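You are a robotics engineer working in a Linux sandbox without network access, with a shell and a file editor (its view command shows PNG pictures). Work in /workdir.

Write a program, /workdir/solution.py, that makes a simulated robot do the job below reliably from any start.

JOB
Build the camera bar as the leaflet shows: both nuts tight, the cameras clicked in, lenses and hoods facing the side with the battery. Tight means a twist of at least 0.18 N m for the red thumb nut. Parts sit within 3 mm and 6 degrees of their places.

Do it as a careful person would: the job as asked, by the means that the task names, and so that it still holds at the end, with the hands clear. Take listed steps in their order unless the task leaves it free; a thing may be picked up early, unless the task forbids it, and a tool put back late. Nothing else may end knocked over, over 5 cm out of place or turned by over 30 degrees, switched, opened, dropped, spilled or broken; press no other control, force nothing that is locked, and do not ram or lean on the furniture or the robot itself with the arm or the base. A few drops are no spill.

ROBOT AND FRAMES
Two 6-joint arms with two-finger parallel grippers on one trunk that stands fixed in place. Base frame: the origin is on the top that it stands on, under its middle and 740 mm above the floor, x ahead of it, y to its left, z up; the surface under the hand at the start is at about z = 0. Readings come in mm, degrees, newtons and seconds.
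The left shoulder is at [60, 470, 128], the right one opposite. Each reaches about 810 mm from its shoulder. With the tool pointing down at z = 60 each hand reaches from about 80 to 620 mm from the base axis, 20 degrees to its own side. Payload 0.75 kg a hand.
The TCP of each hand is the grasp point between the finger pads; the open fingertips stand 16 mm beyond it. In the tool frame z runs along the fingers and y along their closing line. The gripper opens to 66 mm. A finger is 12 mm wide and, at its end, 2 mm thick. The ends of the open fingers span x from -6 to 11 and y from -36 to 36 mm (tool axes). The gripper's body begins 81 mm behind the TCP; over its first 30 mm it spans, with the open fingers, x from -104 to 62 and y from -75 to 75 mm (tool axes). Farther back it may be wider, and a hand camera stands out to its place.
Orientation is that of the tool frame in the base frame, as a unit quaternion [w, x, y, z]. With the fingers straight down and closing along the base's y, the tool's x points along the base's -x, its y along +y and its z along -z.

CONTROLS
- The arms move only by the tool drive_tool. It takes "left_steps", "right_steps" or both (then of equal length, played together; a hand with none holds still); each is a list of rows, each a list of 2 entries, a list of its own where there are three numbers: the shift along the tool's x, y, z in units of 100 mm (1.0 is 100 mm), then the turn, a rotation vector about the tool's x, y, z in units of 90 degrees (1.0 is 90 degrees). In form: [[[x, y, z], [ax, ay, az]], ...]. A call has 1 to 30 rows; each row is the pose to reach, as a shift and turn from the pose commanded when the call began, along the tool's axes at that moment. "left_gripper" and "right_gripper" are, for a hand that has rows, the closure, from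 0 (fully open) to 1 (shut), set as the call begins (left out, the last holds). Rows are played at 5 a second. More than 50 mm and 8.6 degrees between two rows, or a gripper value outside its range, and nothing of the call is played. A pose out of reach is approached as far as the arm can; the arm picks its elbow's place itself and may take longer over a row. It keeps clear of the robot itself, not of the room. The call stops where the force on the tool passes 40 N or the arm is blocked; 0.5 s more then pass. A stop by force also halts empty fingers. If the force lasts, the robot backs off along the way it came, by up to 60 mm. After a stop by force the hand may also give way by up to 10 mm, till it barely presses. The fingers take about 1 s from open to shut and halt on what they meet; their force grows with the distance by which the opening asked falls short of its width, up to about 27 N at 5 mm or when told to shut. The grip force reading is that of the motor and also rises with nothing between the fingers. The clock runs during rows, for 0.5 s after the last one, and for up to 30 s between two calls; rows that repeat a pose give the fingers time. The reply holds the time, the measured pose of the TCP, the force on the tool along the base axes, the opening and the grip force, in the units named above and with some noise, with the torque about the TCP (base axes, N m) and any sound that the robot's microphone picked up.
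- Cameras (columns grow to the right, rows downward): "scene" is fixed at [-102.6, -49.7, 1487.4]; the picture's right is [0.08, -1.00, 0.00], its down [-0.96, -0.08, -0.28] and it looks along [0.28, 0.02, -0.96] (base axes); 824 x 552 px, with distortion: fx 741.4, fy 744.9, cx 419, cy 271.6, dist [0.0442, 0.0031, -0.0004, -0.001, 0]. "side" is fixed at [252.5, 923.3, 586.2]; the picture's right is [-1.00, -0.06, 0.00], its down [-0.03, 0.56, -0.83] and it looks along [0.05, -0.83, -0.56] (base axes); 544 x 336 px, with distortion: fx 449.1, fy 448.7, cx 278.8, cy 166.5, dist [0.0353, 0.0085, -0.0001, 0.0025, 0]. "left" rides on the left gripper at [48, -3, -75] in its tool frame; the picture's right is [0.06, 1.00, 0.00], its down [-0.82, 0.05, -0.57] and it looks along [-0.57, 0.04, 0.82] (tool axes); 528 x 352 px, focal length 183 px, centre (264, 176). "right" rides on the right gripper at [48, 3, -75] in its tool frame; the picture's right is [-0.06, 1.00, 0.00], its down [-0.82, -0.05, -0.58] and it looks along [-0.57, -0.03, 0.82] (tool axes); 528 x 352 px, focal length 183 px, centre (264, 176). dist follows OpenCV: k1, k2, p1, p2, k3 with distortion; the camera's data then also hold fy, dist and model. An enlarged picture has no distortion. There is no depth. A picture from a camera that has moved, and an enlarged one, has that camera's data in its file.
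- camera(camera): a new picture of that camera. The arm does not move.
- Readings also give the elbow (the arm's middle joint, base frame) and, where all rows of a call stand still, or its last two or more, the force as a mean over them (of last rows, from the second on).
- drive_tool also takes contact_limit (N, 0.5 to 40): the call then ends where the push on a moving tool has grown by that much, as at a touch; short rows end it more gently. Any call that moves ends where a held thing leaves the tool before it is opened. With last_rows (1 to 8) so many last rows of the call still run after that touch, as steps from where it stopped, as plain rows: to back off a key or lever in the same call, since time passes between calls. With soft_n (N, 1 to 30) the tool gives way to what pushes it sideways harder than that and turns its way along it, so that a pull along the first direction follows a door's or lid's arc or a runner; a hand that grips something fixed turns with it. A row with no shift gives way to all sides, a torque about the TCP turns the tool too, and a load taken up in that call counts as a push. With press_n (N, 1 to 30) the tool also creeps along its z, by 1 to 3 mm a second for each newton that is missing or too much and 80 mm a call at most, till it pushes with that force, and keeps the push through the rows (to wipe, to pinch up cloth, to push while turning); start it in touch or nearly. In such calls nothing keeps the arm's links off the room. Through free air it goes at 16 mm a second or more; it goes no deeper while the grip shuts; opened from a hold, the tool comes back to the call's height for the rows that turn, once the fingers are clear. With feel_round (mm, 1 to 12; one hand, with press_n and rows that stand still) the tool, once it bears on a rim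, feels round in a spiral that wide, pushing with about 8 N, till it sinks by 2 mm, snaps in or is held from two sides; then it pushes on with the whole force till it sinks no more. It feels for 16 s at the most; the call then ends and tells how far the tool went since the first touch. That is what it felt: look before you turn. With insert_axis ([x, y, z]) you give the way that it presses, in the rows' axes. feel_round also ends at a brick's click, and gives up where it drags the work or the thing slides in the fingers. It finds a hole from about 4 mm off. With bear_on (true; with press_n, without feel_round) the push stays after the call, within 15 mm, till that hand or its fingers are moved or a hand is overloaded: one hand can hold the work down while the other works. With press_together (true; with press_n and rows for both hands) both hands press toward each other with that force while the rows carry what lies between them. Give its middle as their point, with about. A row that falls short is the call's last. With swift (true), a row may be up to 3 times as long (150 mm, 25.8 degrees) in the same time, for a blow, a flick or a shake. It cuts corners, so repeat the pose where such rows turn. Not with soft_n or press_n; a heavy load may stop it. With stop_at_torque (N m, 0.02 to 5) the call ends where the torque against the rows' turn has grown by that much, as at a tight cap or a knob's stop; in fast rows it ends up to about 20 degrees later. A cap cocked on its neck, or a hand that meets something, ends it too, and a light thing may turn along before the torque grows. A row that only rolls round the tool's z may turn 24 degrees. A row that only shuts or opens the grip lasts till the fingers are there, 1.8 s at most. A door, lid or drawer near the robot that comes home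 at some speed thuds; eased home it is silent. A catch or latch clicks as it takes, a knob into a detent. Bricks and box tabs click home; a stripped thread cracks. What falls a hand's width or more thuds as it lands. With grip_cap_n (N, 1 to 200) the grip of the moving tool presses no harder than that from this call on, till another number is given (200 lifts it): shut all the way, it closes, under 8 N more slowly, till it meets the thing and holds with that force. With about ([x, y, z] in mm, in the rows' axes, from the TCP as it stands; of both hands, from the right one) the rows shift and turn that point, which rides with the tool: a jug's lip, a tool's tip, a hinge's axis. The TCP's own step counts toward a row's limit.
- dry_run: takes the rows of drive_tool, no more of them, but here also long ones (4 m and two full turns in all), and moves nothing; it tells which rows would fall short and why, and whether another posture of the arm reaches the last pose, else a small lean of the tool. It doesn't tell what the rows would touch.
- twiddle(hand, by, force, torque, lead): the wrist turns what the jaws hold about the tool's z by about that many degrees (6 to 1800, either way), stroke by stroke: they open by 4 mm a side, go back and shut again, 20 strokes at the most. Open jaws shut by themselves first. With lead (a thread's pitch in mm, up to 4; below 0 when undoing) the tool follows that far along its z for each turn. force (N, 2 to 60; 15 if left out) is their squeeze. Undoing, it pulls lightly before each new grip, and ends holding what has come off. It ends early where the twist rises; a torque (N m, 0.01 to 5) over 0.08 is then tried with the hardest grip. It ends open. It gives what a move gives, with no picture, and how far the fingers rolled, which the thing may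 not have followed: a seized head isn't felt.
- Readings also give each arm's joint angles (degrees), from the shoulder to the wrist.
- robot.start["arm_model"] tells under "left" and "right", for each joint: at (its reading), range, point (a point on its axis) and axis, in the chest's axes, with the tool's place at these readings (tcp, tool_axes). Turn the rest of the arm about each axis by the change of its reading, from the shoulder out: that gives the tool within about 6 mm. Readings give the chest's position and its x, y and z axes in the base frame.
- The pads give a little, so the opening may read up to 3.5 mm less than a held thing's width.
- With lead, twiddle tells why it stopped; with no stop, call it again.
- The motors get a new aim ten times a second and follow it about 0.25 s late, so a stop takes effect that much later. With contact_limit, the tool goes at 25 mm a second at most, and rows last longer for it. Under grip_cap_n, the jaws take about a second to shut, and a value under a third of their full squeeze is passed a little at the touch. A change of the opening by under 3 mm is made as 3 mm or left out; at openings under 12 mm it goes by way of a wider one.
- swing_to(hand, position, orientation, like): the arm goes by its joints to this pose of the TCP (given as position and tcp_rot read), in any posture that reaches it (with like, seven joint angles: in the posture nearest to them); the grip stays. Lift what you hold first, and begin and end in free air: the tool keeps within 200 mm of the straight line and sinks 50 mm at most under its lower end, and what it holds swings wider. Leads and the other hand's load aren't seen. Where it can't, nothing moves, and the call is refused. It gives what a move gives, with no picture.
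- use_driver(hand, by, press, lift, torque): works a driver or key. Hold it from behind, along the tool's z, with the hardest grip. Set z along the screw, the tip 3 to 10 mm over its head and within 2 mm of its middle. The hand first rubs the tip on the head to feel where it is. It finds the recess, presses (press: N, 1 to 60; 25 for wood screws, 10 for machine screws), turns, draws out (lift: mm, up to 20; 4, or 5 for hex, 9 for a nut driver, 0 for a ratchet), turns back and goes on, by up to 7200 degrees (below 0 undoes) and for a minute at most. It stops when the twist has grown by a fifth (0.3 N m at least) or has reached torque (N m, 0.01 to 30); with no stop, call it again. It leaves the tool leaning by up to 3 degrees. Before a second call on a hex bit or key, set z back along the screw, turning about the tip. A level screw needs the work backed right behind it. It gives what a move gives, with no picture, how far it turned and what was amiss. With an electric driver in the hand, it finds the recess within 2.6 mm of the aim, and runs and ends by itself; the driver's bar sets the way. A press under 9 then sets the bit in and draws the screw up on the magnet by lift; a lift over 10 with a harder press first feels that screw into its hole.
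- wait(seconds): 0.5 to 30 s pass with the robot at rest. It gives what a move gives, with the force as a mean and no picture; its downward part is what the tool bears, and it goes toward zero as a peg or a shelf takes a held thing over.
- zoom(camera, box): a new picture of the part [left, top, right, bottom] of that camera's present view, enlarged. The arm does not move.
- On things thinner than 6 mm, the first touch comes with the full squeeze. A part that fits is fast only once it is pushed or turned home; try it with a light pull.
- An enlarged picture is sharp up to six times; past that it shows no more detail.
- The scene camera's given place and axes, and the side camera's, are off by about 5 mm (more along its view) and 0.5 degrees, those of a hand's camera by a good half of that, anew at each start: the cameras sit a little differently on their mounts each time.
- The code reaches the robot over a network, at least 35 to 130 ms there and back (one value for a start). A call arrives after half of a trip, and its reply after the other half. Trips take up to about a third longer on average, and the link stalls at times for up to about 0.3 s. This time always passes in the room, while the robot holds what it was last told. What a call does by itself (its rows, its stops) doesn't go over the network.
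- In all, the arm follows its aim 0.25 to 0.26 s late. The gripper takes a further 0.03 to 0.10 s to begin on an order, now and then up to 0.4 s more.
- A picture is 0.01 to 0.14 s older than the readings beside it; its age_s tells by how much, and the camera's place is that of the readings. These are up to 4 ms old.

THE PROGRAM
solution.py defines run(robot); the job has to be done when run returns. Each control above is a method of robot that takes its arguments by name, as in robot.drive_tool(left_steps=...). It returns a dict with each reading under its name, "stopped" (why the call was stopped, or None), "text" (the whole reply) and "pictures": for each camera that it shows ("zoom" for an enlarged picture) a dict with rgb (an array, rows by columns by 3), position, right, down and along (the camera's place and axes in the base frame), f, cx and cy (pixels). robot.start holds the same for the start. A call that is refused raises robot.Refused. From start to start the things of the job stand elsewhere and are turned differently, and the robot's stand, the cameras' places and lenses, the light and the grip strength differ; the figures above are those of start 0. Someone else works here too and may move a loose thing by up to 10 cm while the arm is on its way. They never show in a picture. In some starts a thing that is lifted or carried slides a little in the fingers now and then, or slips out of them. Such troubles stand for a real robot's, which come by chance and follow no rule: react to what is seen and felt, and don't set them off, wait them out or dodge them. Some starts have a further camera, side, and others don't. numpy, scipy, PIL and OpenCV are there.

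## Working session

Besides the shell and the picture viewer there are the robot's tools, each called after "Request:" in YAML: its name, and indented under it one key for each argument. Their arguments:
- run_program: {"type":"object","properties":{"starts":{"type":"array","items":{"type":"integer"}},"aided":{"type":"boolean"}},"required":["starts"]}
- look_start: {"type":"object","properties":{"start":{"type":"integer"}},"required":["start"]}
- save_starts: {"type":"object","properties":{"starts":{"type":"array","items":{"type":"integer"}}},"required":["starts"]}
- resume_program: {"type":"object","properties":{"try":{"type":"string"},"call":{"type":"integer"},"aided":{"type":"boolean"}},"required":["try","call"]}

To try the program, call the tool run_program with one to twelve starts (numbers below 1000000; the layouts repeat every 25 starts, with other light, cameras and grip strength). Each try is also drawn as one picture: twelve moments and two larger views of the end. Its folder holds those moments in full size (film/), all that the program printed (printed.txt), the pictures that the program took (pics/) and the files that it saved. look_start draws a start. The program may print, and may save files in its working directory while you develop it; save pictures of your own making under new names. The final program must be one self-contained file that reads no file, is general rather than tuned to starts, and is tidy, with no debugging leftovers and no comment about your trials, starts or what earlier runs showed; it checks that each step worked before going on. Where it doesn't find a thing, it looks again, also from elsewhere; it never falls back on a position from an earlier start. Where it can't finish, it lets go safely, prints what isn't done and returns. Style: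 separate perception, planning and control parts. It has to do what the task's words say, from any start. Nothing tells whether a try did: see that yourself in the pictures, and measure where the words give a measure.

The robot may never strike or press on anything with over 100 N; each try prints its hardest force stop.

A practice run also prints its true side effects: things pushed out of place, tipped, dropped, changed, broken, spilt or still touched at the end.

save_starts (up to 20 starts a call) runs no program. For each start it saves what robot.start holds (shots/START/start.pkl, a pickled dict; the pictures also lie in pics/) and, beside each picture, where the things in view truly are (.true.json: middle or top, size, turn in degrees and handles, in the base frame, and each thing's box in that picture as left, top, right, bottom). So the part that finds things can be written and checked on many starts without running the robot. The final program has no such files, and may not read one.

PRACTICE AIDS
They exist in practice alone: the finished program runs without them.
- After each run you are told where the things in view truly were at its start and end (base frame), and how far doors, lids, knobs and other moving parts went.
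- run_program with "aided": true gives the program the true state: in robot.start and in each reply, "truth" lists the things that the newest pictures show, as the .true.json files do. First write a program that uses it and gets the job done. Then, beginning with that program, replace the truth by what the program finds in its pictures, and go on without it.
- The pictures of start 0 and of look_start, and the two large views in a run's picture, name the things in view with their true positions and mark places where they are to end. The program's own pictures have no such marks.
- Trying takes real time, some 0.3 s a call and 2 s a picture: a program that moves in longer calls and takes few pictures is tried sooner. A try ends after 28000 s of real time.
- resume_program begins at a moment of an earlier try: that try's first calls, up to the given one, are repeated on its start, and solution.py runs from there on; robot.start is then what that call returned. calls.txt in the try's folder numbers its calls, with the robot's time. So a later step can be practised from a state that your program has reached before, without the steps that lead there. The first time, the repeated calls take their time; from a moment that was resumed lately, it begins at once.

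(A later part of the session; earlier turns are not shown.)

```bash
cd /workdir && cat src/m_scout.py src/z_job.py
```

```text
# ======================================================================================
# CONTROL: looking, to keep the world up to date
# ======================================================================================

class Scout:
    """Moves the cameras about, and enters what they show in the world and in the calibration."""

    STANDING = doubt_of(2.0, 2.0, 0.8, 0.3, 0.3, 1.0)
    SLIDING = doubt_of(0.5, 0.5, 0.1, 0.15, 0.15, 0.4)

    def __init__(self, world, calibration, eyes, mover):
        self.world, self.calibration, self.eyes, self.mover = world, calibration, eyes, mover
        self.arms = mover.arms

    def calibrate(self):
        """Lets all cameras see the foot, and begins again if it has been moved meanwhile."""
        for _ in range(4):
            self.world.clear()
            self.search([FOOT])
            if not self.world.of(FOOT):
                raise Mishap("the foot is not to be found")
            foot = self.world.foot
            view = self.eyes.close("scene", apply(foot.pose, FOOT.shape.points), 30)
            before = Fit([view], FOOT.shape, foot.pose, doubt_of(5, 5, 10, 0.7, 0.7, 2))
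            self.calibration.begin(foot.pose)
            self.calibration.add(view, before.pose, before.information)
            seen = [self.sight_foot(arm) for arm in self.arms.values()]
            self.clear_view()
            later = self.eyes.close("scene", apply(foot.pose, FOOT.shape.points), 30)
            later.pose = view.pose
            after = Fit([later], FOOT.shape, before.pose, doubt_of(5, 5, 0.02, 0.01, 0.01, 2))
            log("calibration", seen, before.score, after.score, gap_between(before.pose, after.pose), self.calibration.values)  # DEV
            if all(seen) and after.score > 0.8 * before.score and is_near(before.pose, after.pose, 1.5, 0.7):
                self.world.clear()
                self.world.add(FOOT, self.calibration.foot())
                self.mover.margins = dict.fromkeys(HANDS, 0.0)
                return
        raise Failure("the cameras could not be calibrated on the foot")

    def sight_foot(self, arm, count=9):
        """Looks at the foot from postures that differ as much as they can; tells whether enough of them saw it."""
        self.mover.park(self.mover.other(arm))
        groups = [vantages(self.mover.router(arm), arm.mount, self.world.foot.middle, distances, 20, 65)
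                  for distances in ((240, 360), (360, 600))]
        choices, far = np.vstack(groups), np.repeat([0, 1], [len(group) for group in groups])
        novelty, good = np.full(len(choices), 90.0), 0
        for _ in range(2 * count):
            index = self.mover.go_near(arm, choices, -60 * novelty + 1e4 * far * (good < 2))
            if index is None:
                break
            apart = np.linalg.norm((choices - choices[index]) * (1, 1.5, 1.5, 0.6, 1, 0.3), axis=1)
            novelty = np.minimum(novelty, apart)
            wide, foot = self.eyes.wide(arm.hand), self.calibration.foot()
            doubt = self.calibration.foot_doubt(wide)
            rough = Fit.anywhere(wide, FOOT.shape, foot, doubt, count=12)
            close = self.eyes.close(arm.hand, apply(rough.pose, FOOT.shape.points))
            fit = Fit([close], FOOT.shape, foot, doubt, start=rough.pose)
            log("  foot", rough.score, fit.score, fit.seen, twist_between(foot, fit.pose))  # DEV
            keep_picture(close, [(FOOT.shape, fit.pose)], "cal")  # DEV
            if fit.score > 0.55 and fit.seen > 50:
                self.calibration.add(close, fit.pose, fit.information)
                good += 1
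                if good == count:
                    break
        return good >= count - 3

    def clear_view(self):
        for arm in self.arms.values():
            self.mover.park(arm)

    def search(self, kinds):
        """Looks for the things of these kinds that the world lacks, from one place after another till it has them.

        Things that have been lost may lie anyhow; the more views fail to show them, the less clear they need be.
        """
        self.clear_view()
        scene, lost, surveys = self.eyes.table(), self.world.surveyed, []
        dump("table", views=[scene]) if not lost and kinds != [FOOT] else None  # DEV
        if lost:
            self.review(scene)
        elif self.take_from(self.survey(scene, 0), kinds, 0.76):
            return
        for count, view in enumerate(itertools.chain([scene], self.hand_views())):
            surveys.append(self.survey(view, 2 if lost else 1))
            least = max(0.84 - 0.03 * count, 0.62) if lost else 0.76
            if any(self.take_from(survey, kinds, least) for survey in surveys):
                return
        self.world.doubted.clear()

    def survey(self, view, effort):
        return Survey(view, self.world.level_at, self.world.doubt_at, effort)

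    def review(self, view):
        """Follows the build in the scene camera's view, and forgets the things that have left their places."""
        world, survey = self.world, self.survey(view, 0)
        shape, around = world.shape_of(world.built), view.around(world.foot.middle, 330, 1.4)
        for spread in (3, 15, 50):
            fit = Fit.anywhere(around, shape, world.foot.levelled, doubt_of(spread, spread, 1, 0.2, 0.2, spread / 4))
            log("  review build", fit.score, twist_between(world.foot.pose, fit.pose))  # DEV
            if fit.score > 0.5:
                world.move(world.built, fit.pose)
                break
        for step in world.exposed:
            if self.is_gone(survey, step.thing):
                world.reopen(step)
        for thing in world.built:
            survey.take(thing.kind, thing.pose)
        for thing in set(world.loose(*PARTS)) - {arm.thing for arm in self.arms.values()}:
            mark = survey.examine(thing.kind, thing.levelled)[0]
            log("  review", thing.kind.name, mark)  # DEV
            if mark is not None and mark < 0.5:
                world.lose(thing)

    def is_gone(self, survey, thing):
        """Whether a survey shows neither the colour nor the edges of a part that was built in."""
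        mark, others = survey.examine(thing.kind, thing.pose)[0], self.world.shapes_near(thing.middle, thing)
        fit = Fit([survey.plain.around(thing.middle, 70, 0.6)], thing.kind.shape, thing.pose, self.STANDING, others)
        log("  review built", thing.kind.name, mark, fit.score)  # DEV
        return mark is not None and mark < 0.6 and fit.score < 0.55

    def hand_views(self):
        """Views from the hands all over the table, beginning near where things were missed."""
        points = list(itertools.product((330, 130, 520), (-480, -300, -100, 100, 300, 480)))
        misses = [place[:2] for kind, place in self.world.missed.items() if self.world.lacking([kind])]
        for x, y in sorted(points, key=lambda point: min((np.hypot(*(point - place)) for place in misses), default=0)):
            arm = self.arms["left" if y > 0 else "right"]
            self.mover.park(self.mover.other(arm))
            choices = vantages(self.mover.router(arm), arm.mount, np.array([x, y, 0.0]), (330, 420), 25)
            if self.mover.go_near(arm, choices, 2000 * arm.kinematics.forward(choices)[:, 2, 2]) is not None:
                yield self.eyes.wide(arm.hand)

    def take_from(self, survey, kinds, least):
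        """Enters the missing things that earn a least mark in a survey; tells whether all are known now."""
        world = self.world
        for thing in world.things:
            survey.take(thing.kind, thing.pose)
        if survey.view.camera == "scene" and not world.of(LEAFLET):
            world.side = max(world.side, survey.right_edge())
            world.add(LEAFLET, survey.leaflet())
        for group in ([FOOT, TRAY], PARTS):
            for kind, pose in survey.find(world.lacking(kind for kind in group if kind in kinds), least):
                thing = world.add(kind, pose)
                thing.familiar = not survey.effort
                beside = [other.kind for other in world.near(pose[:3, 3], 0)]
                if kind is UPRIGHT and pose[2, 2] > 0.99 and HOLDER not in beside:
                    world.add(HOLDER, pose)
                if survey.effort < 2:
                    thing.vote(votes_in(survey.plain, kind, pose) * {CAMERA: 1.0, HOOD: 0.5}.get(kind, 0.0))
        world.surveyed = world.surveyed or kinds != [FOOT]
        return not world.lacking(kind for kind in kinds if kind is not TRAY)

    def go_over(self, thing):
        """Takes an empty hand to where it has a close view of a thing; tells the arm, if one got there."""
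        for arm in self.mover.nearest_first(thing.middle):
            self.mover.park(self.mover.other(arm))
            choices = vantages(self.mover.router(arm), arm.mount, thing.middle, (170, 250), 15, 45)
            hidden = is_hidden(thing.middle, arm.kinematics.forward(choices) @ arm.mount, self.world.obstacles(thing))
            if not arm.thing and self.mover.go_near(arm, choices, 1e4 * hidden) is not None:
                return arm
        return None

    def visit(self, thing):
        """Finds afresh how a loose thing lies; tells whether a hand got there."""
        arm, thing.familiar = self.go_over(thing), False
        if arm:
            self.inspect(arm, thing)
        return bool(arm)

    def inspect(self, arm, thing):
        """Finds a loose thing, and those round it, from where the hand stands."""
        kind, guess, wide = thing.kind, thing.levelled, self.eyes.wide(arm.hand)
        others = self.world.shapes_near(thing.middle, thing, *self.world.of(TRAY))
        close = self.eyes.close(arm.hand, apply(guess, kind.shape.points), 18 if thing.familiar else 35)
        views = [wide.around(thing.middle, np.linalg.norm(kind.size) + 30, 0.6), close]
        lie, level = Lie(views, kind, guess, thing.level is not None, others), self.world.level_under(thing)
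        log("  inspect", kind.name, lie.fit.score, lie.fit.seen, twist_between(guess, lie.fit.pose))  # DEV
        if lie.fit.score < 0.65 or not thing.familiar:
            lie.reconsider(level)
        keep_picture(close, [(kind.shape, lie.fit.pose)], "see")  # DEV
        if not lie.convinces(thing.familiar) or self.world.overlaps(thing, lie.fit.pose):
            self.world.forget(thing)
            raise Mishap(f"the {kind.name} is not where it was")
        for holder in self.world.of(HOLDER) if kind is UPRIGHT and lie.fit.pose[2, 2] > 0.99 else ():
            if np.linalg.norm(holder.pose[:3, 3] - thing.pose[:3, 3]) < 20:
                holder.pose = lie.fit.pose
        thing.found_at(lie.fit.pose, level if lie.flat else None)
        thing.vote(votes_in(close, kind, thing.pose, others) * (0.4 if kind is HOOD else 1.0))
        for other in set(self.world.near(thing.middle, 70)) & set(self.world.loose(TRAY, *PARTS)) - {thing}:
            around = self.world.shapes_near(other.middle, other)
            fit = Fit([wide], other.kind.shape, other.levelled, Lie.FLAT / 2, around)
            log("   neighbour", other.kind.name, fit.score, fit.seen, twist_between(other.pose, fit.pose))  # DEV
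            if fit.score > 0.55 and fit.seen > 8:
                other.pose = fit.pose

    def find_held(self, arm, views):
        """Finds how the held thing sits in the hand; tells whether it has slid far."""
        thing, tool = arm.thing, views[0].tool
        guess, others = tool @ inverse(arm.grasp.pose), self.world.shapes_near(thing.middle, thing)
        fit = fit_pinched(views, thing.kind, guess, tool @ shift(*PINCH), others)
        log("  held", fit.score, fit.seen, twist_between(inverse(tool) @ guess, inverse(tool) @ fit.pose))  # DEV
        if not shows(views[-1], thing.kind, fit):
            keep_picture(views[-1], [(thing.kind.shape, fit.pose)], "lost")  # DEV
            raise Mishap(f"the {thing.kind.name} is not where the hand should have it")
        thing.pose = fit.pose
        arm.grasp = Grasp(inverse(thing.pose) @ tool, arm.grasp.width)
        return not is_near(guess, fit.pose, 12, 14)

    def check_held(self, arm):
        """Looks at the held thing; tells the turn by which it has been taken for one of its lookalikes."""
        thing = arm.thing
        thing.pose = arm.pose @ inverse(arm.grasp.pose)
        views = [self.eyes.wide(arm.hand), self.eyes.close(arm.hand, apply(thing.pose, thing.kind.shape.points))]
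        self.find_held(arm, views)
        keep_picture(views[-1], [(thing.kind.shape, thing.pose)], "held")  # DEV
        return self.vote_held(arm, views[-1], thing.pose)

    @staticmethod
    def vote_held(arm, view, pose):
        alike = arm.thing.vote(votes_in(view, arm.thing.kind, pose))
        arm.grasp.pose = inverse(alike) @ arm.grasp.pose
        return alike

    def show(self, arm):
        """Holds a thing up to the scene camera, a few times if need be, to see which way round it is."""
        thing = arm.thing
        for _ in range(3):
            choices = showings(self.mover.router(arm), thing, arm.grasp, self.eyes.outlook("scene"))
            heights, strides = arm.kinematics.forward(choices)[:, 2, 3], Router.stride(choices, arm.joints)
            if self.mover.go_near(arm, choices, 2.0 * heights - 2.0 * np.minimum(strides, 200)) is None:
                break
            view = self.eyes.close("scene", apply(thing.pose, thing.kind.shape.points), 30)
            view.blockers = [(finger_shape(arm.opening), arm.pose)]
            views = [view.around(thing.middle, 80, 0.7), view]
            fit = Fit.closely(views, thing.kind.shape, thing.pose, doubt_of(5, 5, 4, 1, 1, 1))
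            log("  shown", fit.score, twist_between(thing.pose, fit.pose))  # DEV
            keep_picture(view, [(thing.kind.shape, fit.pose)], "show")  # DEV
            self.vote_held(arm, view, fit.pose)
            if len(thing.options) == 1:
                break

    def find_build(self, views):
        """Finds the build, and then its bar and its foot apart, as the uprights have some play between them."""
        world = self.world
        others = world.shapes_near(world.foot.middle, *world.built, *world.of(TRAY, LEAFLET), within=280)
        fit = Fit.closely(views, world.shape_of(world.built), world.foot.levelled, self.STANDING, others)
        log("  build", fit.score, fit.seen, twist_between(world.foot.pose, fit.pose))  # DEV
        if fit.score < 0.45:
            keep_picture(views[0], [(world.shape_of(world.built), fit.pose)], "lost")  # DEV
            raise Mishap("the foot is not where it was")
        world.move(world.built, fit.pose)
        bar = [thing for thing in world.built if thing.kind in (RAIL, NUT, CRADLE, CAMERA, HOOD)]
        if bar:
            self.refine(views, bar, world.of(UPRIGHT))
            self.refine(views, [thing for thing in world.built if thing.kind in (FOOT, RECORDER, BATTERY)])

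    def refine(self, views, things, riders=()):
        """Follows things that may have slid a little together, and takes others along with them."""
        others = self.world.shapes_near(things[0].middle, *things, within=230)
        fit = Fit(views, self.world.shape_of(things), things[0].pose, self.SLIDING, others, (4, 3, 2))
        log("  refine", things[0].kind.name, len(things), fit.score, fit.seen, twist_between(things[0].pose, fit.pose))  # DEV
        if fit.score > 0.5:
            self.world.move([*things, *riders], fit.pose)

    def find_stud(self, views, upright):
        """Follows an upright's stud, which has play in the rail's hole."""
        nuts = [(nut.kind.shape, nut.pose) for nut in self.world.of(NUT)]
        fit = Fit.closely(views, stud_shape(112), upright.pose, doubt_of(1.2, 1.2, 0.1, 0.05, 0.05, 0.05), nuts)
        log("  stud", fit.score, fit.seen, twist_between(upright.pose, fit.pose))  # DEV
        if fit.score > 0.45:
            upright.pose = fit.pose

    def site_views(self, arm, step):
        """A wide view, and close ones of where a step's part meets what carries it."""
        place, (a, b, _) = self.world.place_of(step), step.kind.size / 2
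        if step.kind is RAIL:
            points = [[(x, 0, 0), (x, 0, 45)] for x in STUD_X]
        else:
            points = [list(itertools.product((-a, a), (-b, b), (0, step.depth + 30)))]
        return [self.eyes.wide(arm.hand)] + [self.eyes.close(arm.hand, apply(place, group)) for group in points]

    def take_aim(self, arm, step):
        """Finds the held part and what will carry it in the same pictures; tells the tool's pose that brings it in."""
        thing, views = arm.thing, self.site_views(arm, step)
        if self.find_held(arm, views):
            raise Mishap(f"the {thing.kind.name} has slid in the hand")
        self.find_build(views)
        for carrier in step.carriers:
            if step.kind is NUT:
                self.find_stud(views, carrier.thing)
            else:
                self.refine(views, [carrier.thing])
        keep_picture(views[-1], [(thing.kind.shape, thing.pose), (self.world.shape_of(self.world.built), self.world.foot.pose)], "aim")  # DEV
        return thing.kind.alike(self.world.place_of(step) @ step.entry, thing.pose) @ arm.grasp.pose

    def find_at_place(self, arm, step, thing):
        """Finds how a part sits that has been let go at its place; tells whether it is there."""
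        views = self.site_views(arm, step)
        self.find_build(views)
        place = thing.kind.alike(self.world.place_of(step), thing.pose)
        others = self.world.shapes_near(thing.middle, thing)
        fits = [Fit.closely(views, thing.kind.shape, guess, doubt_of(1.5, 1.5, 3.0, 2.0, 2.0, 2.0), others)
                for guess in (place, nudged(place, twist_between(place, thing.pose) * 0.6))]
        fit = max(fits, key=lambda fit: fit.score)
        log("  seat", fit.score, fit.seen, twist_between(np.eye(4), inverse(place) @ fit.pose))  # DEV
        keep_picture(views[-1], [(thing.kind.shape, fit.pose), (self.world.shape_of(self.world.built), self.world.foot.pose)], "seat")  # DEV
        if not shows(views[-1], thing.kind, fit):
            return False
        thing.pose, thing.level = fit.pose, None
        return True


# ======================================================================================
# THE JOB
# ======================================================================================

class Job:
    """Works through the leaflet."""

    TRIES = 12

    def __init__(self, robot):
        self.link = Link(robot)
        calibration = Calibration(robot.start)
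        self.world = World(calibration.kinematics)
        self.arms = {hand: Arm(hand, self.link, calibration) for hand in HANDS}
        self.mover = Mover(self.world, self.arms)
        self.scout = Scout(self.world, calibration, Eyes(self.link, calibration, self.arms), self.mover)
        self.handler = Handler(self.world, self.mover, self.scout)
        self.fitter = Fitter(self.world, self.scout, self.handler)

    def build(self):
        self.persist(self.look_round)
        while self.world.next_step:
            self.persist(self.take_step)
            if not self.world.next_step:
                self.persist(lambda: self.scout.search(PARTS))

    def look_round(self):
        self.scout.calibrate()
        self.scout.search([TRAY] + PARTS)

    def take_step(self):
        step = self.world.next_step
        checkpoint(step.kind.name)  # DEV
        self.handler.clear_way(step)
        if step.thing is None and not self.fitter.adopt(step):
            arm, end = self.handler.fetch(step)
            self.fitter.fit(arm, step, end)
        if not step.fast:
            self.fitter.make_fast(step)

    def persist(self, action):
        """Tries an action till it works, with the hands drawn back and a fresh look after each mishap."""
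        for attempt in range(self.TRIES):
            try:
                if attempt:
                    self.recover()
                action()
                self.world.shunned.clear()
                return
            except (Mishap, ValueError) as mishap:
                print(f"Trying again: {mishap}.")
                log("MISHAP", mishap, _tb.format_exc() if isinstance(mishap, ValueError) else "")  # DEV
        raise Failure("no try has worked")

    def recover(self):
        self.handler.recover()
        if self.world.surveyed:
            self.scout.search(PARTS)

    def give_up(self, reason):
        """Puts down what the hands hold, draws them clear and tells what is left to do."""
        left = [step.kind.name for step in self.world.steps if not step.fast]
        print(f"Stopped: {reason}. Not built in: {', '.join(left) or 'nothing'}.")
        log("NOT DONE", reason, _tb.format_exc()[-900:])  # DEV
        for arm in sorted(self.arms.values(), key=lambda arm: arm.thing is not None):
            with contextlib.suppress(Mishap):
                self.handler.back_off(arm)
                if arm.thing:
                    self.handler.unload(arm)
                self.mover.park(arm)


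def run(robot):
    job = Job(robot)
    job = dev_begin(job)  # DEV
    try:
        job.build()
    except Exception as trouble:
        job.give_up(trouble)
```

```bash
cd /workdir && cat src/g_planner.py
```

```text
# ======================================================================================
# PLANNING: ways through the room
# ======================================================================================

class Router:
    """Plans one arm's ways among fixed boxes, with the boxes that ride on its tool."""

    def __init__(self, kinematics, in_hand, obstacles):
        self.kinematics, self.in_hand = kinematics, in_hand
        self.obstacles, self.base = obstacles, kinematics.base()

    def clearance(self, joints, enough=30.0):
        body = self.kinematics.body(joints, self.in_hand)
        return np.minimum(body.clearance(self.obstacles, enough), self.own_room(joints, enough))

    def own_room(self, joints, enough):
        """How far the hand keeps from the base of its own arm."""
        return self.in_hand.at(self.kinematics.forward(joints)).clearance(self.base, enough)

    @staticmethod
    def stride(a, b):
        """About how far the hand's farthest corner moves between joint angles, in mm."""
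        return np.linalg.norm((a - b) * (9, 9, 7, 4, 4, 2), axis=-1)

    def route(self, start, goal, trail=()):
        """Joint angles from the start to the goal, with straight stretches between them, or None.

        trail holds joint angles by which the arm has come, and which may lead it out again.
        """
        for clear in (24.0, 13.0, 6.0):
            way = self._route(start, goal, trail, clear)
            if way is not None:
                return way
        return None

    def _route(self, start, goal, trail, clear):
        """A way that keeps so many mm clear; near its two ends it may be as tight as they are."""
        ends = np.array([start, goal])
        tools, tight = self.kinematics.forward(ends), self.clearance(ends)

        def free(a, b):
            joints = np.linspace(a, b, int(self.stride(a, b) / 14) + 2)
            away = np.linalg.norm(self.kinematics.forward(joints)[:, None, :3, 3] - tools[:, :3, 3], axis=-1)
            needed = np.minimum((np.minimum(tight, clear) - 1.5 + 0.25 * np.maximum(away - 45, 0)).min(axis=1), clear)
            return (self.clearance(joints) >= needed).all()

        if free(start, goal):
            return ends
        random = np.random.default_rng(0)
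        exits = [shift(*far * way) @ tool for tool in tools for far in (45, 85, 145) for way in
                 (Z, -tool[:3, 2], *(turn(2, yaw_of(tool) + angle)[:3, 0] + 0.05 * Z for angle in range(0, 360, 45)))]
        lifted = [end - (0, up, bend, 0, -0.5 * (up + bend), 0)
                  for end in ends for up in (8, 18, 32, 46) for bend in (-15, 0, 20)]
        swung = [end + (waist, 0, 0, 0, 0, 0) for end in ends for waist in (-60, -30, 30, 60)]
        nodes = np.vstack([self.kinematics.solve(np.array(exits)), lifted, swung, *trail])
        least = min(tight.min() - 1.5, clear)
        for spread in (0, 20) if clear < 10 else (0,):
            stray = nodes[random.integers(len(nodes), size=3 * spread)] + random.normal(0, spread, (3 * spread, 6))
            nodes = np.vstack([nodes, stray])
            nodes = nodes[(self.kinematics.room(nodes) > -2) & (self.clearance(nodes) > least)]
            way = self._search(np.vstack([ends, nodes]), least, free)
            if way is not None:
                return way
        return None

    def _search(self, nodes, least, free):
        """The shortest way from the first node to the second whose stretches prove free.

        While none does, ever more points of all long stretches are tried at once for the least clearance.
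        """
        lengths, proven = self.stride(nodes[:, None], nodes) + 60.0, set()
        for attempt in range(200):
            share = {6: 0.5, 12: 0.27, 18: 0.73, 40: 0.13, 50: 0.87}.get(attempt)
            if share:
                a, b = np.nonzero(np.triu(lengths > 250))
                hit = self.clearance(nodes[a] + share * (nodes[b] - nodes[a]), least + 1) < least
                lengths[a[hit], b[hit]] = lengths[b[hit], a[hit]] = 0.0
            before = dijkstra(lengths, indices=1, return_predecessors=True)[1]
            if before[0] < 0:
                return None
            way = [0]
            while way[-1] != 1:
                way.append(before[way[-1]])
            for a, b in sorted(set(zip(way, way[1:])) - proven, key=lambda pair: lengths[pair]):
                if not free(nodes[a], nodes[b]):
                    lengths[a, b] = lengths[b, a] = 0.0
                    break
                proven.add((a, b))
            else:
                return nodes[way]
        return None


# ======================================================================================
# PLANNING: grasps, and where to set a part down to grasp it anew
# ======================================================================================

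PINCH = 9.0 * Z

# For each kind: the axis along which the fingers close, its width there, and the points to pinch, best first.
GRIPS = {
    UPRIGHT: [(1, 20.0, [(0, 0, 78), (0, 0, 58)])],
    RAIL: [(1, 36.0, [(0, 0, 9.5), (0, 0, 11), (0, 0, 12.5), (0, 0, 13.5)])],
    NUT: [(1, 25.5, [(0, 0, 10), (0, 0, 12), (0, 0, 5)])],
    CRADLE: [(1, 34.8, [(0, 0, 11), (0, 0, 14), (0, 0, 7), (14, 0, 11)]),
             (0, 58.8, [(0, 0, 13), (0, 0, 10), (0, 0, 7)])],
    CAMERA: [(0, 52.0, [(0, 0, 42), (0, 0, 31), (0, 0, 20)]), (1, 28.0, [(0, 0, 44), (0, 0, 31), (0, 0, 18)])],
    HOOD: [(0, 58.8, [(0, 4, 15), (0, 4, 11)])],
    BATTERY: [(1, 28.0, [(x, 0, 50) for x in (5, 0, 10, 15, 20)] + [(0, 0, 32), (0, 0, 14)])],
    RECORDER: [(1, 50.0, [(0, 0, 20)] + [(x, 0, 22.5) for x in (0, 12, 6, 18)] + [(0, 0, 8)])],
}
AWKWARD_GRIPS = {
    RAIL: [(axis, 13.8, [(0, 0, 20.4), (0, 0, 21.5)]) for axis in (0, 1)],
    CAMERA: [(2, 62.0, [(0, 0, 31)])],
    HOOD: [(1, 49.5, [(0, 0, 19)])],
    BATTERY: [(2, 64.0, [(0, 0, 32)])],
    RECORDER: [(2, 28.0, [(0, y, 14) for y in (0, -12, 12)])],
}


class Grasp:
    """A pose of the tool in a part's frame, with the part's width between the fingers."""

    def __init__(self, pose, width, cost=0.0):
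        self.pose, self.width, self.cost = pose, width, cost
        self.opening = min(width + 9.0, 66.0)


def grasps_of(kind, awkward):
    """The grasps all round a kind; the awkward ones, across it, by a peg or by the fingertips, are for tight spots."""
    angles = [a + b for a in (0, 90, 180, 270) for b in (0, 5, 10, 15, 22, 30, 38, 45, 52, 60, 68, 75, 80, 85)]
    grasps, body = [], kind.boxes[0]
    for order, (axis, width, points) in enumerate(GRIPS[kind] + awkward * AWKWARD_GRIPS.get(kind, [])):
        across, cost = (turn(2, 90), np.eye(4), turn(0, 90))[axis], 0.4 * order if order < len(GRIPS[kind]) else 3.0
        for (rank, point), angle, flip in itertools.product(enumerate(points), angles, (0, 180)):
            pose = shift(*point) @ across @ turn(1, angle) @ turn(2, flip) @ shift(*-PINCH)
            for back in (0, 5, 10) if awkward else (0,):
                if not back or (np.abs(apply(inverse(body.poses) @ pose, (0, 0, 11 - back))) < body.halves).all():
                    grasps.append(Grasp(pose @ shift(z=-back), width, cost + 0.25 * rank + 0.4 * back))
    return grasps


class Transfer:
    """One carry: the hand takes the part, seen as lying at start, with a grasp and sets it down at end."""

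    def __init__(self, hand, grasp, start, end, last, cost):
        self.hand, self.grasp, self.start, self.end, self.last, self.cost = hand, grasp, start, end, last, cost


class Station:
    """A pose at which a part is taken or set down, with the cost of each hand and grasp there.

    rise is how far the part is lifted there, back how far the open hand draws back, tilt how far it may lean,
    and gate a shift by which the lifted part comes in. With skew, the fingers may come askew by so many degrees,
    and turn the part as they shut.
    """

    RISE, CLEAR = 34.0, 34.0

    def __init__(self, planner, pose, rise=RISE, back=42.0, tilt=62.0, weight=1.0, gate=np.eye(4), skew=0.0):
        self.planner, self.rise, self.back, self.gate, self.checked = planner, rise, back, gate, False
        kind = planner.kind
        skews = [kind.about_middle(turn(axis, side * skew)) for axis in range(3) for side in (-1, 1) if skew]
        self.poses = np.array([pose @ change @ same for change in [np.eye(4), *skews] for same in kind.symmetries])
        self.tools = self.poses[:, None] @ planner.poses
        self.costs = np.full((len(HANDS),) + self.tools.shape[:2], np.inf)
        lean = np.degrees(np.arccos(np.clip(-self.tools[..., 2, 2], -1, 1)))
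        askew = np.abs(self.tools[..., :3, 1] @ pose[:3, :3]).max(axis=-1) < 0.999
        usable = (lean <= tilt) & (np.abs(self.tools[..., 2, 1]) < 0.6)
        usable[len(kind.symmetries):] &= askew[len(kind.symmetries):]
        tools = self.tools[usable]
        lever = np.linalg.norm((apply(pose, kind.middle) - tools[:, :3, 3] - tools[:, :3, :3] @ PINCH)[:, :2], axis=1)
        cost = weight * (lean[usable] / 35) ** 2 + lever / 25 + 4.0 * askew[usable] * bool(skew)
        for index, hand in enumerate(HANDS):
            kinematics = planner.world.kinematics[hand]
            joints = kinematics.solve(self.key_poses(tools))
            room, stretch = kinematics.room(joints), np.maximum(33 - joints[..., 2].min(axis=0), 0)
            strain = np.maximum(1 - room[0] / 22, 0) ** 2 * 1.5 + (stretch / 6) ** 2
            self.costs[index][usable] = np.where(room.min(axis=0) > 1.5, cost + strain, np.inf)
            self.costs[index] += 1.2 * sum(np.maximum(1 - self.distances(tool) / 36, 0)
                                           for used, tool in planner.world.shunned if used == hand) ** 2

    def distances(self, tool):
        """How far each grasp's tool is from a pose, a degree counting for about as much as a mm."""
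        return np.linalg.norm((self.tools - tool)[..., :3, :] * (50, 50, 50, 1), axis=(-2, -1))

    def key_poses(self, tools):
        keys = [tools, tools @ shift(z=-self.back), shift(z=self.rise) @ tools]
        return np.array(keys + [self.gate @ key for key in keys[1:] if self.gate[:3, 3].any()])

    def check(self, obstacles, least=1.0):
        """Rules out the grasps with which the robot's boxes come nearer than least to an obstacle or the parked arm.

        Those that leave the fingers little room get dearer, and so do those near the base, which the robot may refuse.
        """
        self.checked, planner = True, self.planner
        part, play = planner.kind.boxes.at(self.poses[0]), 0.9 if planner.daring else 1.9
        for (index, hand), opening in itertools.product(enumerate(HANDS), set(planner.openings)):
            which = np.isfinite(self.costs[index]) & (planner.openings == opening)
            if not which.any():
                continue
            tools, fingers = self.tools[which], gripper_boxes(opening)
            router = Router(planner.world.kinematics[hand], fingers, Boxes.join(obstacles, planner.parked[hand]))
            keys = self.key_poses(tools)
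            between = np.concatenate([keys, [tools @ shift(z=-self.back / 2), shift(z=self.rise / 2) @ tools]])
            joints = router.kinematics.solve(between)
            free = (router.clearance(joints).min(axis=0) > least) & (fingers.at(tools).clearance(part) > play)
            roomy = fingers.grown(np.array([4, 4, -1])).at(tools).clearance(obstacles[1:])
            cramped = np.clip(-roomy / 4, 0, 1) + (4 - router.own_room(joints[:3], 40.0).min(axis=0) / 10) ** 2
            self.costs[index][which] += np.where(free, cramped, np.inf)

    def favour(self, hand, tool):
        """Makes all grasps dearer but those of this hand with the tool near this pose."""
        self.costs += 1.5
        self.costs[HANDS.index(hand)] -= np.clip(1.5 - self.distances(tool) / 12, 0, 1.5)

    @property
    def best(self):
        """The cost of each hand and grasp with the best of the part's symmetries."""
        return self.costs.min(axis=1).ravel()


class GraspPlanner:
    """Finds the cheapest chain of carries that brings a part to a step's place.

    held is the hand and grasp that have it now. The first carry only sets the part aside if its step is not yet due,
    or if it is held and still not plain which way round it is. daring is 1 to allow awkward grasps and little
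    room, and 2 to allow skew fingers too.
    """

    REGRASP = 3.0

    def __init__(self, world, thing, step, parked, held=None, daring=0):
        self.world, self.thing, self.kind, self.step = world, thing, thing.kind, step
        self.parked, self.held, self.daring, self.unsure = parked, held, daring, len(thing.options) > 1
        self.early = step is not world.next_step or bool(held) and self.unsure
        self.grasps = ([held[1]] if held else []) + grasps_of(thing.kind, daring > 0)
        self.poses = np.array([grasp.pose for grasp in self.grasps])
        self.openings = np.array([grasp.opening for grasp in self.grasps])
        self.own = np.tile([grasp.cost for grasp in self.grasps], len(HANDS))
        self.future = Boxes.join(world.obstacles(thing), *world.boxes_before(step))

    def hemmed_in(self):
        """Whether the room and the grown build will leave hardly any grasp, even with all loose parts gone."""
        start, world = Station(self, self.thing.pose), self.world
        start.check(Boxes.join(world.obstacles(*world.loose(*PARTS)), *world.boxes_before(self.step)))
        return np.isfinite(start.costs).sum() < 6

    def plan(self, near=None):
        """The first carry of the best chain, or None; near is a hand and a pose that it had better keep."""
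        if self.held:
            start, first = None, np.full(len(self.own), np.inf)
            first[HANDS.index(self.held[0]) * len(self.grasps)] = 0.0
        else:
            start = Station(self, self.thing.pose, skew=13.0 * (self.daring > 1 and self.kind is not NUT))
            start.check(self.world.obstacles(self.thing))
            if near:
                start.favour(*near)
            first = start.best
            if self.unsure:
                covers_spots = np.abs(self.poses[:, :3, 1] @ self.kind.spots[0, 1]) > 0.7
                first += 6.0 * np.tile(covers_spots, len(HANDS))
        if not np.isfinite(first).any():
            return None
        step = self.step
        goal = Station(self, self.world.place_of(step) @ step.entry, step.depth + 10, Station.CLEAR, step.lean, 2.0,
                       self.world.gate_of(step))
        goal.check(self.future, -1.0 if self.daring else 1.0)
        direct = None if self.early else self.chain(start, first, goal, [])
        return direct if direct and direct.cost <= 5 else self.chain(start, first, goal, self.free_stations())

    def chain(self, start, first, goal, stations):
        """The first carry of the best chain by way of up to three stations, which are checked only as they are used."""
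        fresh = np.tile(np.where((np.arange(len(self.grasps)) == 0) & bool(self.held), np.inf, 0.0), len(HANDS))
        while True:
            values, chain = goal.best + self.own, []
            costs = np.array([station.best for station in stations]).reshape(-1, len(values))
            for level in range(3 if stations else 0):
                onward = costs + values + fresh
                via = costs + onward.min(axis=1, keepdims=True) + self.REGRASP + self.own
                if self.early and level == 2:
                    values = np.full(len(values), np.inf)
                chain.insert(0, (via.min(axis=0) < values, via.argmin(axis=0), onward.argmin(axis=1)))
                values = np.minimum(values, via.min(axis=0))
            choice = int(np.argmin(first + values))
            if not np.isfinite(first[choice] + values[choice]):
                return None
            used, link = [], choice
            for better, station, onward in chain:
                if better[link]:
                    used.append(stations[station[link]])
                    link = onward[station[link]]
            if all(station.checked for station in used):
                break
            next(station for station in used if not station.checked).check(self.future)
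        hand, grasp = divmod(choice, len(self.grasps))
        start, end = (s and s.poses[s.costs[hand, :, grasp].argmin()] for s in (start, (used + [goal])[0]))
        return Transfer(HANDS[hand], self.grasps[grasp], start, end, not used, first[choice] + values[choice])

    def free_stations(self):
        """Stations at free spots of the table and the trays, for the ways in which the part stands well."""
        kind, world = self.kind, self.world
        fixed = Boxes.join(world.obstacles(self.thing)[1:], *(arm.base() for arm in world.kinematics.values()))
        spots = world.spots(20)
        on_pocket = world.foot.pose @ shift(-25, -30, 28)
        stations = [Station(self, on_pocket)] if kind is RAIL and kind.boxes.at(on_pocket).clearance(fixed) > -1 else []
        overturns = [alike for alike in kind.lookalikes if alike[2, 2] < 0]
        for rest, overturn in itertools.product(kind.rests.values(), [np.eye(4)] + overturns):
            if self.worth_resting(rest @ overturn):
                for yaw in range(0, 360 // len(kind.symmetries), 30):
                    poses = spots @ turn(2, yaw) @ rest @ overturn
                    room = kind.boxes.at(poses).clearance(fixed.above(TRAY_FLOOR + 1), 60.0)
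                    stations += [Station(self, poses[k]) for k in self.spread_out(spots, room)]
        return stations

    def worth_resting(self, lying):
        """Whether to set the part down in this way: upright or as it lies, or any way while it is far from upright."""
        up = self.thing.pose[2, :3]
        return (lying[2, 2] > 0.9 or lying[2, :3] @ up > 0.9 or up[2] < (0.3 if self.daring else -0.3)
                or self.kind is CAMERA and lying[2, 1] > 0.9)

    @staticmethod
    def spread_out(spots, room):
        """The roomiest spots near some points between and before the arms."""
        chosen = set()
        for point in ((200, 0), (170, -130), (170, 130), (330, -200), (330, 200), (380, -370), (380, 370)):
            merit = np.where(room > 14, room - 0.25 * np.linalg.norm(spots[:, :2, 3] - point, axis=1), -np.inf)
            if np.isfinite(merit.max()):
                chosen.add(int(merit.argmax()))
        return chosen
```

```bash
cd /workdir && sed -n 1,290p src/n_skills.py
```

```text
# ======================================================================================
# CONTROL: taking, carrying and fitting parts
# ======================================================================================

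class Handler:
    """Brings a part into a hand in such a way that it can be built in.

    intent is the hand and pose last made for, and fumbles counts the mishaps since the last part was taken.
    """

    def __init__(self, world, mover, scout):
        self.world, self.mover, self.scout, self.arms = world, mover, scout, mover.arms
        self.intent, self.fumbles = None, 0

    def holder(self, thing):
        return next((arm for arm in self.arms.values() if arm.thing is thing), None)

    def plan(self, step, thing, near=None):
        """The next carry of a thing, with no more daring than it takes, or None."""
        arm, parked, transfer = self.holder(thing), self.mover.parked_bodies(), None
        for daring in range(2 if arm else 3):
            planner = GraspPlanner(self.world, thing, step, parked, arm and (arm.hand, arm.grasp), daring)
            transfer = min(filter(None, (transfer, planner.plan(near))), key=lambda plan: plan.cost, default=None)
            if transfer and transfer.cost < 13:
                break
        log("  plan", thing.kind.name, thing.middle, describe(transfer))  # DEV
        if arm and not transfer:
            self.unload(arm)
            raise Mishap(f"the {thing.kind.name} could not be used as it was held")
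        return transfer

    def clear_way(self, step):
        """Sets aside the parts of later steps that a hand still holds, or that would be hemmed in by then."""
        later = [thing for thing in self.world.loose(*PARTS) if thing.kind is not step.kind]
        parked = self.mover.parked_bodies()
        for thing in sorted(later, key=lambda thing: not self.holder(thing)):
            vetted, thing.vetted, own = thing.vetted, True, self.world.last_step(thing.kind)
            if self.holder(thing) or not vetted and GraspPlanner(self.world, thing, own, parked).hemmed_in():
                self.set_aside(thing)

    def set_aside(self, thing):
        """Moves a part of a later step to a free spot, if that can be done; tells whether it has."""
        step = self.world.last_step(thing.kind)
        transfer = self.plan(step, thing)
        if transfer and transfer.start is not None:
            transfer = self.approach(step, thing, transfer)
            if self.pick(self.arms[transfer.hand], thing, transfer):
                transfer = self.plan(step, thing)
        if transfer:
            self.set_down(self.arms[transfer.hand], transfer.end)
        return bool(transfer)

    def shove(self, thing):
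        """Slides a thing that no hand can take to where there is more room, if that can be done; tells if it has."""
        parked, obstacles = self.mover.parked_bodies(), self.world.obstacles(thing)
        slides = slides_of(thing, Boxes.join(obstacles, *(arm.kinematics.base() for arm in self.arms.values())))
        for slide, arm in itertools.product(slides, self.mover.nearest_first(thing.middle)):
            router = Router(arm.kinematics, gripper_boxes(0.0), Boxes.join(obstacles, parked[arm.hand]))
            tools = None if arm.thing else shoving(router, thing, slide)
            if tools is not None and self.mover.go(arm, arm.kinematics.solve(tools[0]), 0.0):
                log("  shove", arm.hand, slide, tilt_between(tools[1, :3, 2], -Z))  # DEV
                self.move(arm, tools[1], pace=6)
                arm.line(tools[2], pace=6, free=False, contact_limit=15)
                thing.pose, thing.familiar = shift(*(arm.pose - tools[2])[:2, 3] + slide[:2]) @ thing.pose, False
                self.draw_back(arm, 45)
                return True
        return False

    def make_room(self, step, things):
        """Moves one thing so that one of these parts may be taken: a neighbour if that can help, or else the part."""
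        points = [self.world.place_of(step)[:3, 3]] + [thing.middle for thing in things]
        distances = {other: np.linalg.norm(other.middle - points, axis=1).min()
                     for other in self.world.loose(*PARTS) if other.kind is not step.kind}
        neighbours = [other for other in sorted(distances, key=distances.get) if distances[other] < 150]
        parked = self.mover.parked_bodies()
        stuck = [thing for thing in things if GraspPlanner(self.world, thing, step, parked).hemmed_in()]
        return any(map(self.shove, stuck)) or any(map(self.set_aside, neighbours)) or any(map(self.shove, things))

    def choose(self, step):
        """The part to be built in next, with its first carry: one that is held or has strayed, or else the easiest."""
        things, place = self.world.loose(step.kind), apply(self.world.place_of(step), step.kind.middle)
        things = ([thing for thing in things if self.holder(thing)]
                  or [thing for thing in things if np.linalg.norm(thing.middle - place) < 35] or things)
        plans = [(thing, self.plan(step, thing)) for thing in things]
        if not any(transfer for _, transfer in plans):
            plans = [(thing, self.plan(step, thing)) for thing in things if self.scout.visit(thing)]
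        if not any(transfer for _, transfer in plans):
            self.make_room(step, things)
            raise Mishap(f"no {step.kind.name} can be taken as things lie")
        return min((plan for plan in plans if plan[1]), key=lambda plan: (plan[0].vetted, plan[1].cost))

    def fetch(self, step):
        """Tells the arm that holds a part for the step, and the pose at which it can let the part go."""
        thing, transfer = self.choose(step)
        for _ in range(8):
            slid = transfer.start is None
            if not slid:
                transfer = self.approach(step, thing, transfer)
                slid = self.pick(self.arms[transfer.hand], thing, transfer)
            arm, unsure = self.arms[transfer.hand], len(thing.options) > 1
            if unsure:
                self.scout.show(arm)
            if unsure or slid:
                transfer = self.plan(step, thing)
            if transfer.last:
                return arm, transfer.end
            self.set_down(arm, transfer.end)
            transfer = self.plan(step, thing)
            if transfer is None:
                break
        raise Mishap(f"the {thing.kind.name} cannot be turned as it is needed")

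    def approach(self, step, thing, transfer):
        """Takes the open hand over a thing and plans anew with what its camera shows, till the plan stands.

        In a tight spot each look may tip the choice, so a plan also stands if a third look shows hardly any change.
        """
        for look in range(5):
            arm, tool = self.arms[transfer.hand], transfer.start @ transfer.grasp.pose
            self.intent = arm.hand, tool
            self.mover.park(self.mover.other(arm))
            router = self.mover.router(arm, transfer.grasp.opening)
            line = arm.kinematics.solve(np.array([tool @ shift(z=-back) for back in (42, 56, 70, 84)]))
            free = np.cumprod(np.r_[True, ((arm.kinematics.room(line) > 1) & (router.clearance(line) > 6))[1:]])
            if not self.mover.go(arm, line[free.sum() - 1], transfer.grasp.opening):
                raise Mishap(f"there is no way to the {thing.kind.name}")
            before = thing.pose
            self.scout.inspect(arm, thing)
            if look > 1 and is_near(before, thing.pose, 2, 2):
                transfer.start = thing.pose @ inverse(before) @ transfer.start
                return transfer
            transfer = self.plan(step, thing, self.intent)
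            if transfer is None:
                break
            if transfer.hand == arm.hand and is_near(tool, transfer.start @ transfer.grasp.pose, 12, 12):
                return transfer
        raise Mishap(f"the {thing.kind.name} cannot be taken as it lies")

    def pick(self, arm, thing, transfer):
        """Takes and lifts a thing; tells whether it sits in the hand in a way that calls for a new plan."""
        grasp, thing.pose = transfer.grasp, thing.kind.alike(thing.pose, transfer.start)
        skew = inverse(thing.pose) @ transfer.start
        self.move(arm, transfer.start @ grasp.pose @ shift(z=-42), pace=20, opening=grasp.opening)
        before = thing.pose
        self.scout.inspect(arm, thing)
        if gap_between(before, thing.pose)[1] > 45:
            raise Mishap(f"the {thing.kind.name} is not as it was")
        tool, tight = thing.pose @ skew @ grasp.pose, grasp.opening - grasp.width < 6
        if tight:
            arm.settle(tool @ shift(z=-30), PINCH + 30 * Z)
        self.move(arm, tool @ shift(z=-30), tool @ shift(z=-1), pace=5 if tight else 14)
        arm.settle(tool, PINCH, 1.3, 1.0, 2)
        if gap_between(tool, arm.pose)[0] > 7:
            raise Mishap(f"the hand does not get to the {thing.kind.name}")
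        width = arm.grip(0.0)
        log("  grip", width, grasp.width, twist_between(tool, arm.pose))  # DEV
        if abs(width - grasp.width) > 4.2:
            raise Mishap(f"the fingers did not shut on the {thing.kind.name}")
        arm.thing, arm.grasp, self.fumbles = thing, Grasp(inverse(thing.pose @ skew) @ arm.pose, grasp.width), 0
        arm.grasp.pose[:3, 3] -= arm.grasp.pose[:3, 1] * (arm.grasp.pose[:3, 1] @ (arm.grasp.pose - grasp.pose)[:3, 3])
        self.move(arm, shift(z=Station.RISE) @ arm.pose, pace=9)
        self.check_grip(arm)
        self.scout.check_held(arm)
        over_end = arm.kinematics.solve(shift(z=Station.RISE) @ transfer.end @ arm.grasp.pose)
        return not is_near(grasp.pose, arm.grasp.pose, 3, 5) or arm.kinematics.room(over_end) < 0

    @staticmethod
    def check_grip(arm):
        if not arm.holds:
            raise Mishap(f"the {arm.thing.kind.name} has slipped out of the hand")

    @staticmethod
    def move(arm, *targets, **options):
        stopped = arm.line(*targets, **options)
        if stopped:
            raise Mishap(f"the {arm.hand} hand was stopped ({stopped})")

    def carry(self, arm, pose, rise):
        """Takes the held thing to so many mm over a pose."""
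        self.intent = arm.hand, pose @ arm.grasp.pose
        if not self.mover.go(arm, arm.kinematics.solve(shift(z=rise) @ pose @ arm.grasp.pose)):
            raise Mishap(f"there is no way for the {arm.thing.kind.name}")
        self.check_grip(arm)

    def set_down(self, arm, pose):
        thing = arm.thing
        self.carry(arm, pose, Station.RISE)
        pose = pose @ self.scout.check_held(arm)
        tool = pose @ arm.grasp.pose
        self.move(arm, shift(z=6) @ tool)
        self.move(arm, shift(z=-1.5) @ tool, pace=5)
        thing.level = apply(pose, thing.kind.middle)[2] - thing.kind.height(pose) / 2
        self.let_go(arm)
        self.draw_back(arm, 42, 56, 70)
        self.scout.inspect(arm, thing)

    def unload(self, arm):
        """Puts down what a hand holds, however it sits there; it has to be found anew."""
        thing = arm.thing
        tool = unloading(self.mover.router(arm), thing.kind.boxes.at(inverse(arm.grasp.pose)), self.world.spots(40))
        if tool is None:
            raise Mishap(f"there is no room to put the {thing.kind.name} down")
        self.carry(arm, tool @ inverse(arm.grasp.pose), 40)
        arm.line(tool, pace=6, free=False, contact_limit=15)
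        self.world.lose(self.let_go(arm))
        self.draw_back(arm, 56)

    @staticmethod
    def let_go(arm):
        """Opens the fingers; tells the thing that they held."""
        thing, grasp, arm.thing, arm.grasp = arm.thing, arm.grasp, None, None
        thing.pose = arm.pose @ inverse(grasp.pose)
        arm.grip(grasp.opening)
        return thing

    def draw_back(self, arm, *distances):
        """Takes the open hand back along its fingers, by the first of some distances at which it is clear."""
        targets = np.array([arm.pose @ shift(z=-distance) for distance in distances])
        joints = arm.kinematics.solve(targets)
        clearances = self.mover.router(arm).clearance(joints, 9.0)
        target = targets[np.where(arm.kinematics.room(joints) > 0, clearances, -99).argmax()]
        for _ in range(3):
            arm.sync()
            self.move(arm, target)
            log("  drawn back", targets.tolist().index(target.tolist()), twist_between(target, arm.pose))  # DEV
            if gap_between(target, arm.pose)[0] < 9:
                return
            arm.synced = False
        raise Mishap(f"the {arm.hand} hand does not come back")

    def back_off(self, arm):
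        """After a mishap, takes a hand clear of what it has met; it keeps what it still holds, and nothing else."""
        arm.synced = False
        if arm.thing:
            arm.grip(0.0)
            if arm.holds:
                arm.thing.pose = arm.pose @ inverse(arm.grasp.pose)
            else:
                self.world.drop(self.let_go(arm))
        elif arm.value("finger_force") > 5:
            arm.grip(arm.opening + 10)
        if arm.pose[2, 3] < 320:
            arm.unstretch()
            ways = [shift(z=36) @ arm.pose, arm.pose @ shift(z=-40)][::1 if arm.thing else -1]
            ways.append(arm.kinematics.forward(arm.joints + (0, -4, 0, 0, 4, 0)))
            joints = arm.kinematics.solve(np.array(ways))
            router = self.mover.router(arm)
            least = min(router.clearance(arm.joints), 3.0) - 1
            good = (arm.kinematics.room(joints) > -2) & (router.clearance(joints) > least)
            if good.any():
                arm.sync()
                arm.line(ways[good.argmax()], pace=9)

    def recover(self):
        """Takes the hands clear after a mishap; a part is put down after its second one, to be taken anew."""
        if self.intent:
            self.world.shunned.append(self.intent)
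        self.fumbles += 1
        for arm in self.arms.values():
            self.back_off(arm)
        for arm in self.arms.values():
            if arm.thing and self.fumbles % 2 == 0:
                self.unload(arm)


class Fitter:
    """Puts a held part in its place, and makes it fast there; hold is the step, arm and grasp of the last part."""

    PITCH, TIGHT, TIGHT_ENOUGH = 1.0, 0.34, 0.27

    def __init__(self, world, scout, handler):
        self.world, self.scout, self.handler, self.mover = world, scout, handler, handler.mover
        self.hold = None, None, None

    def fit(self, arm, step, end):
        thing, clicks, self.hold = arm.thing, arm.link.clicks, (step, arm, arm.grasp)
        self.handler.carry(arm, self.world.gate_of(step) @ end, step.depth + 10)
        checkpoint("over " + step.kind.name, (arm, step))  # DEV
        if step.gate:
            self.pass_gate(arm, step)
        self.insert(arm, step)
        if step.kind is CAMERA and arm.link.clicks == clicks:
            arm.press(16, 24, 30, 30)
        clicked = step.kind is CAMERA and arm.link.clicks > clicks
        held = arm.pose
        self.handler.let_go(arm)
        if clicked:
            thing.pose, step.thing, step.fast = self.world.place_of(step), thing, True
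```

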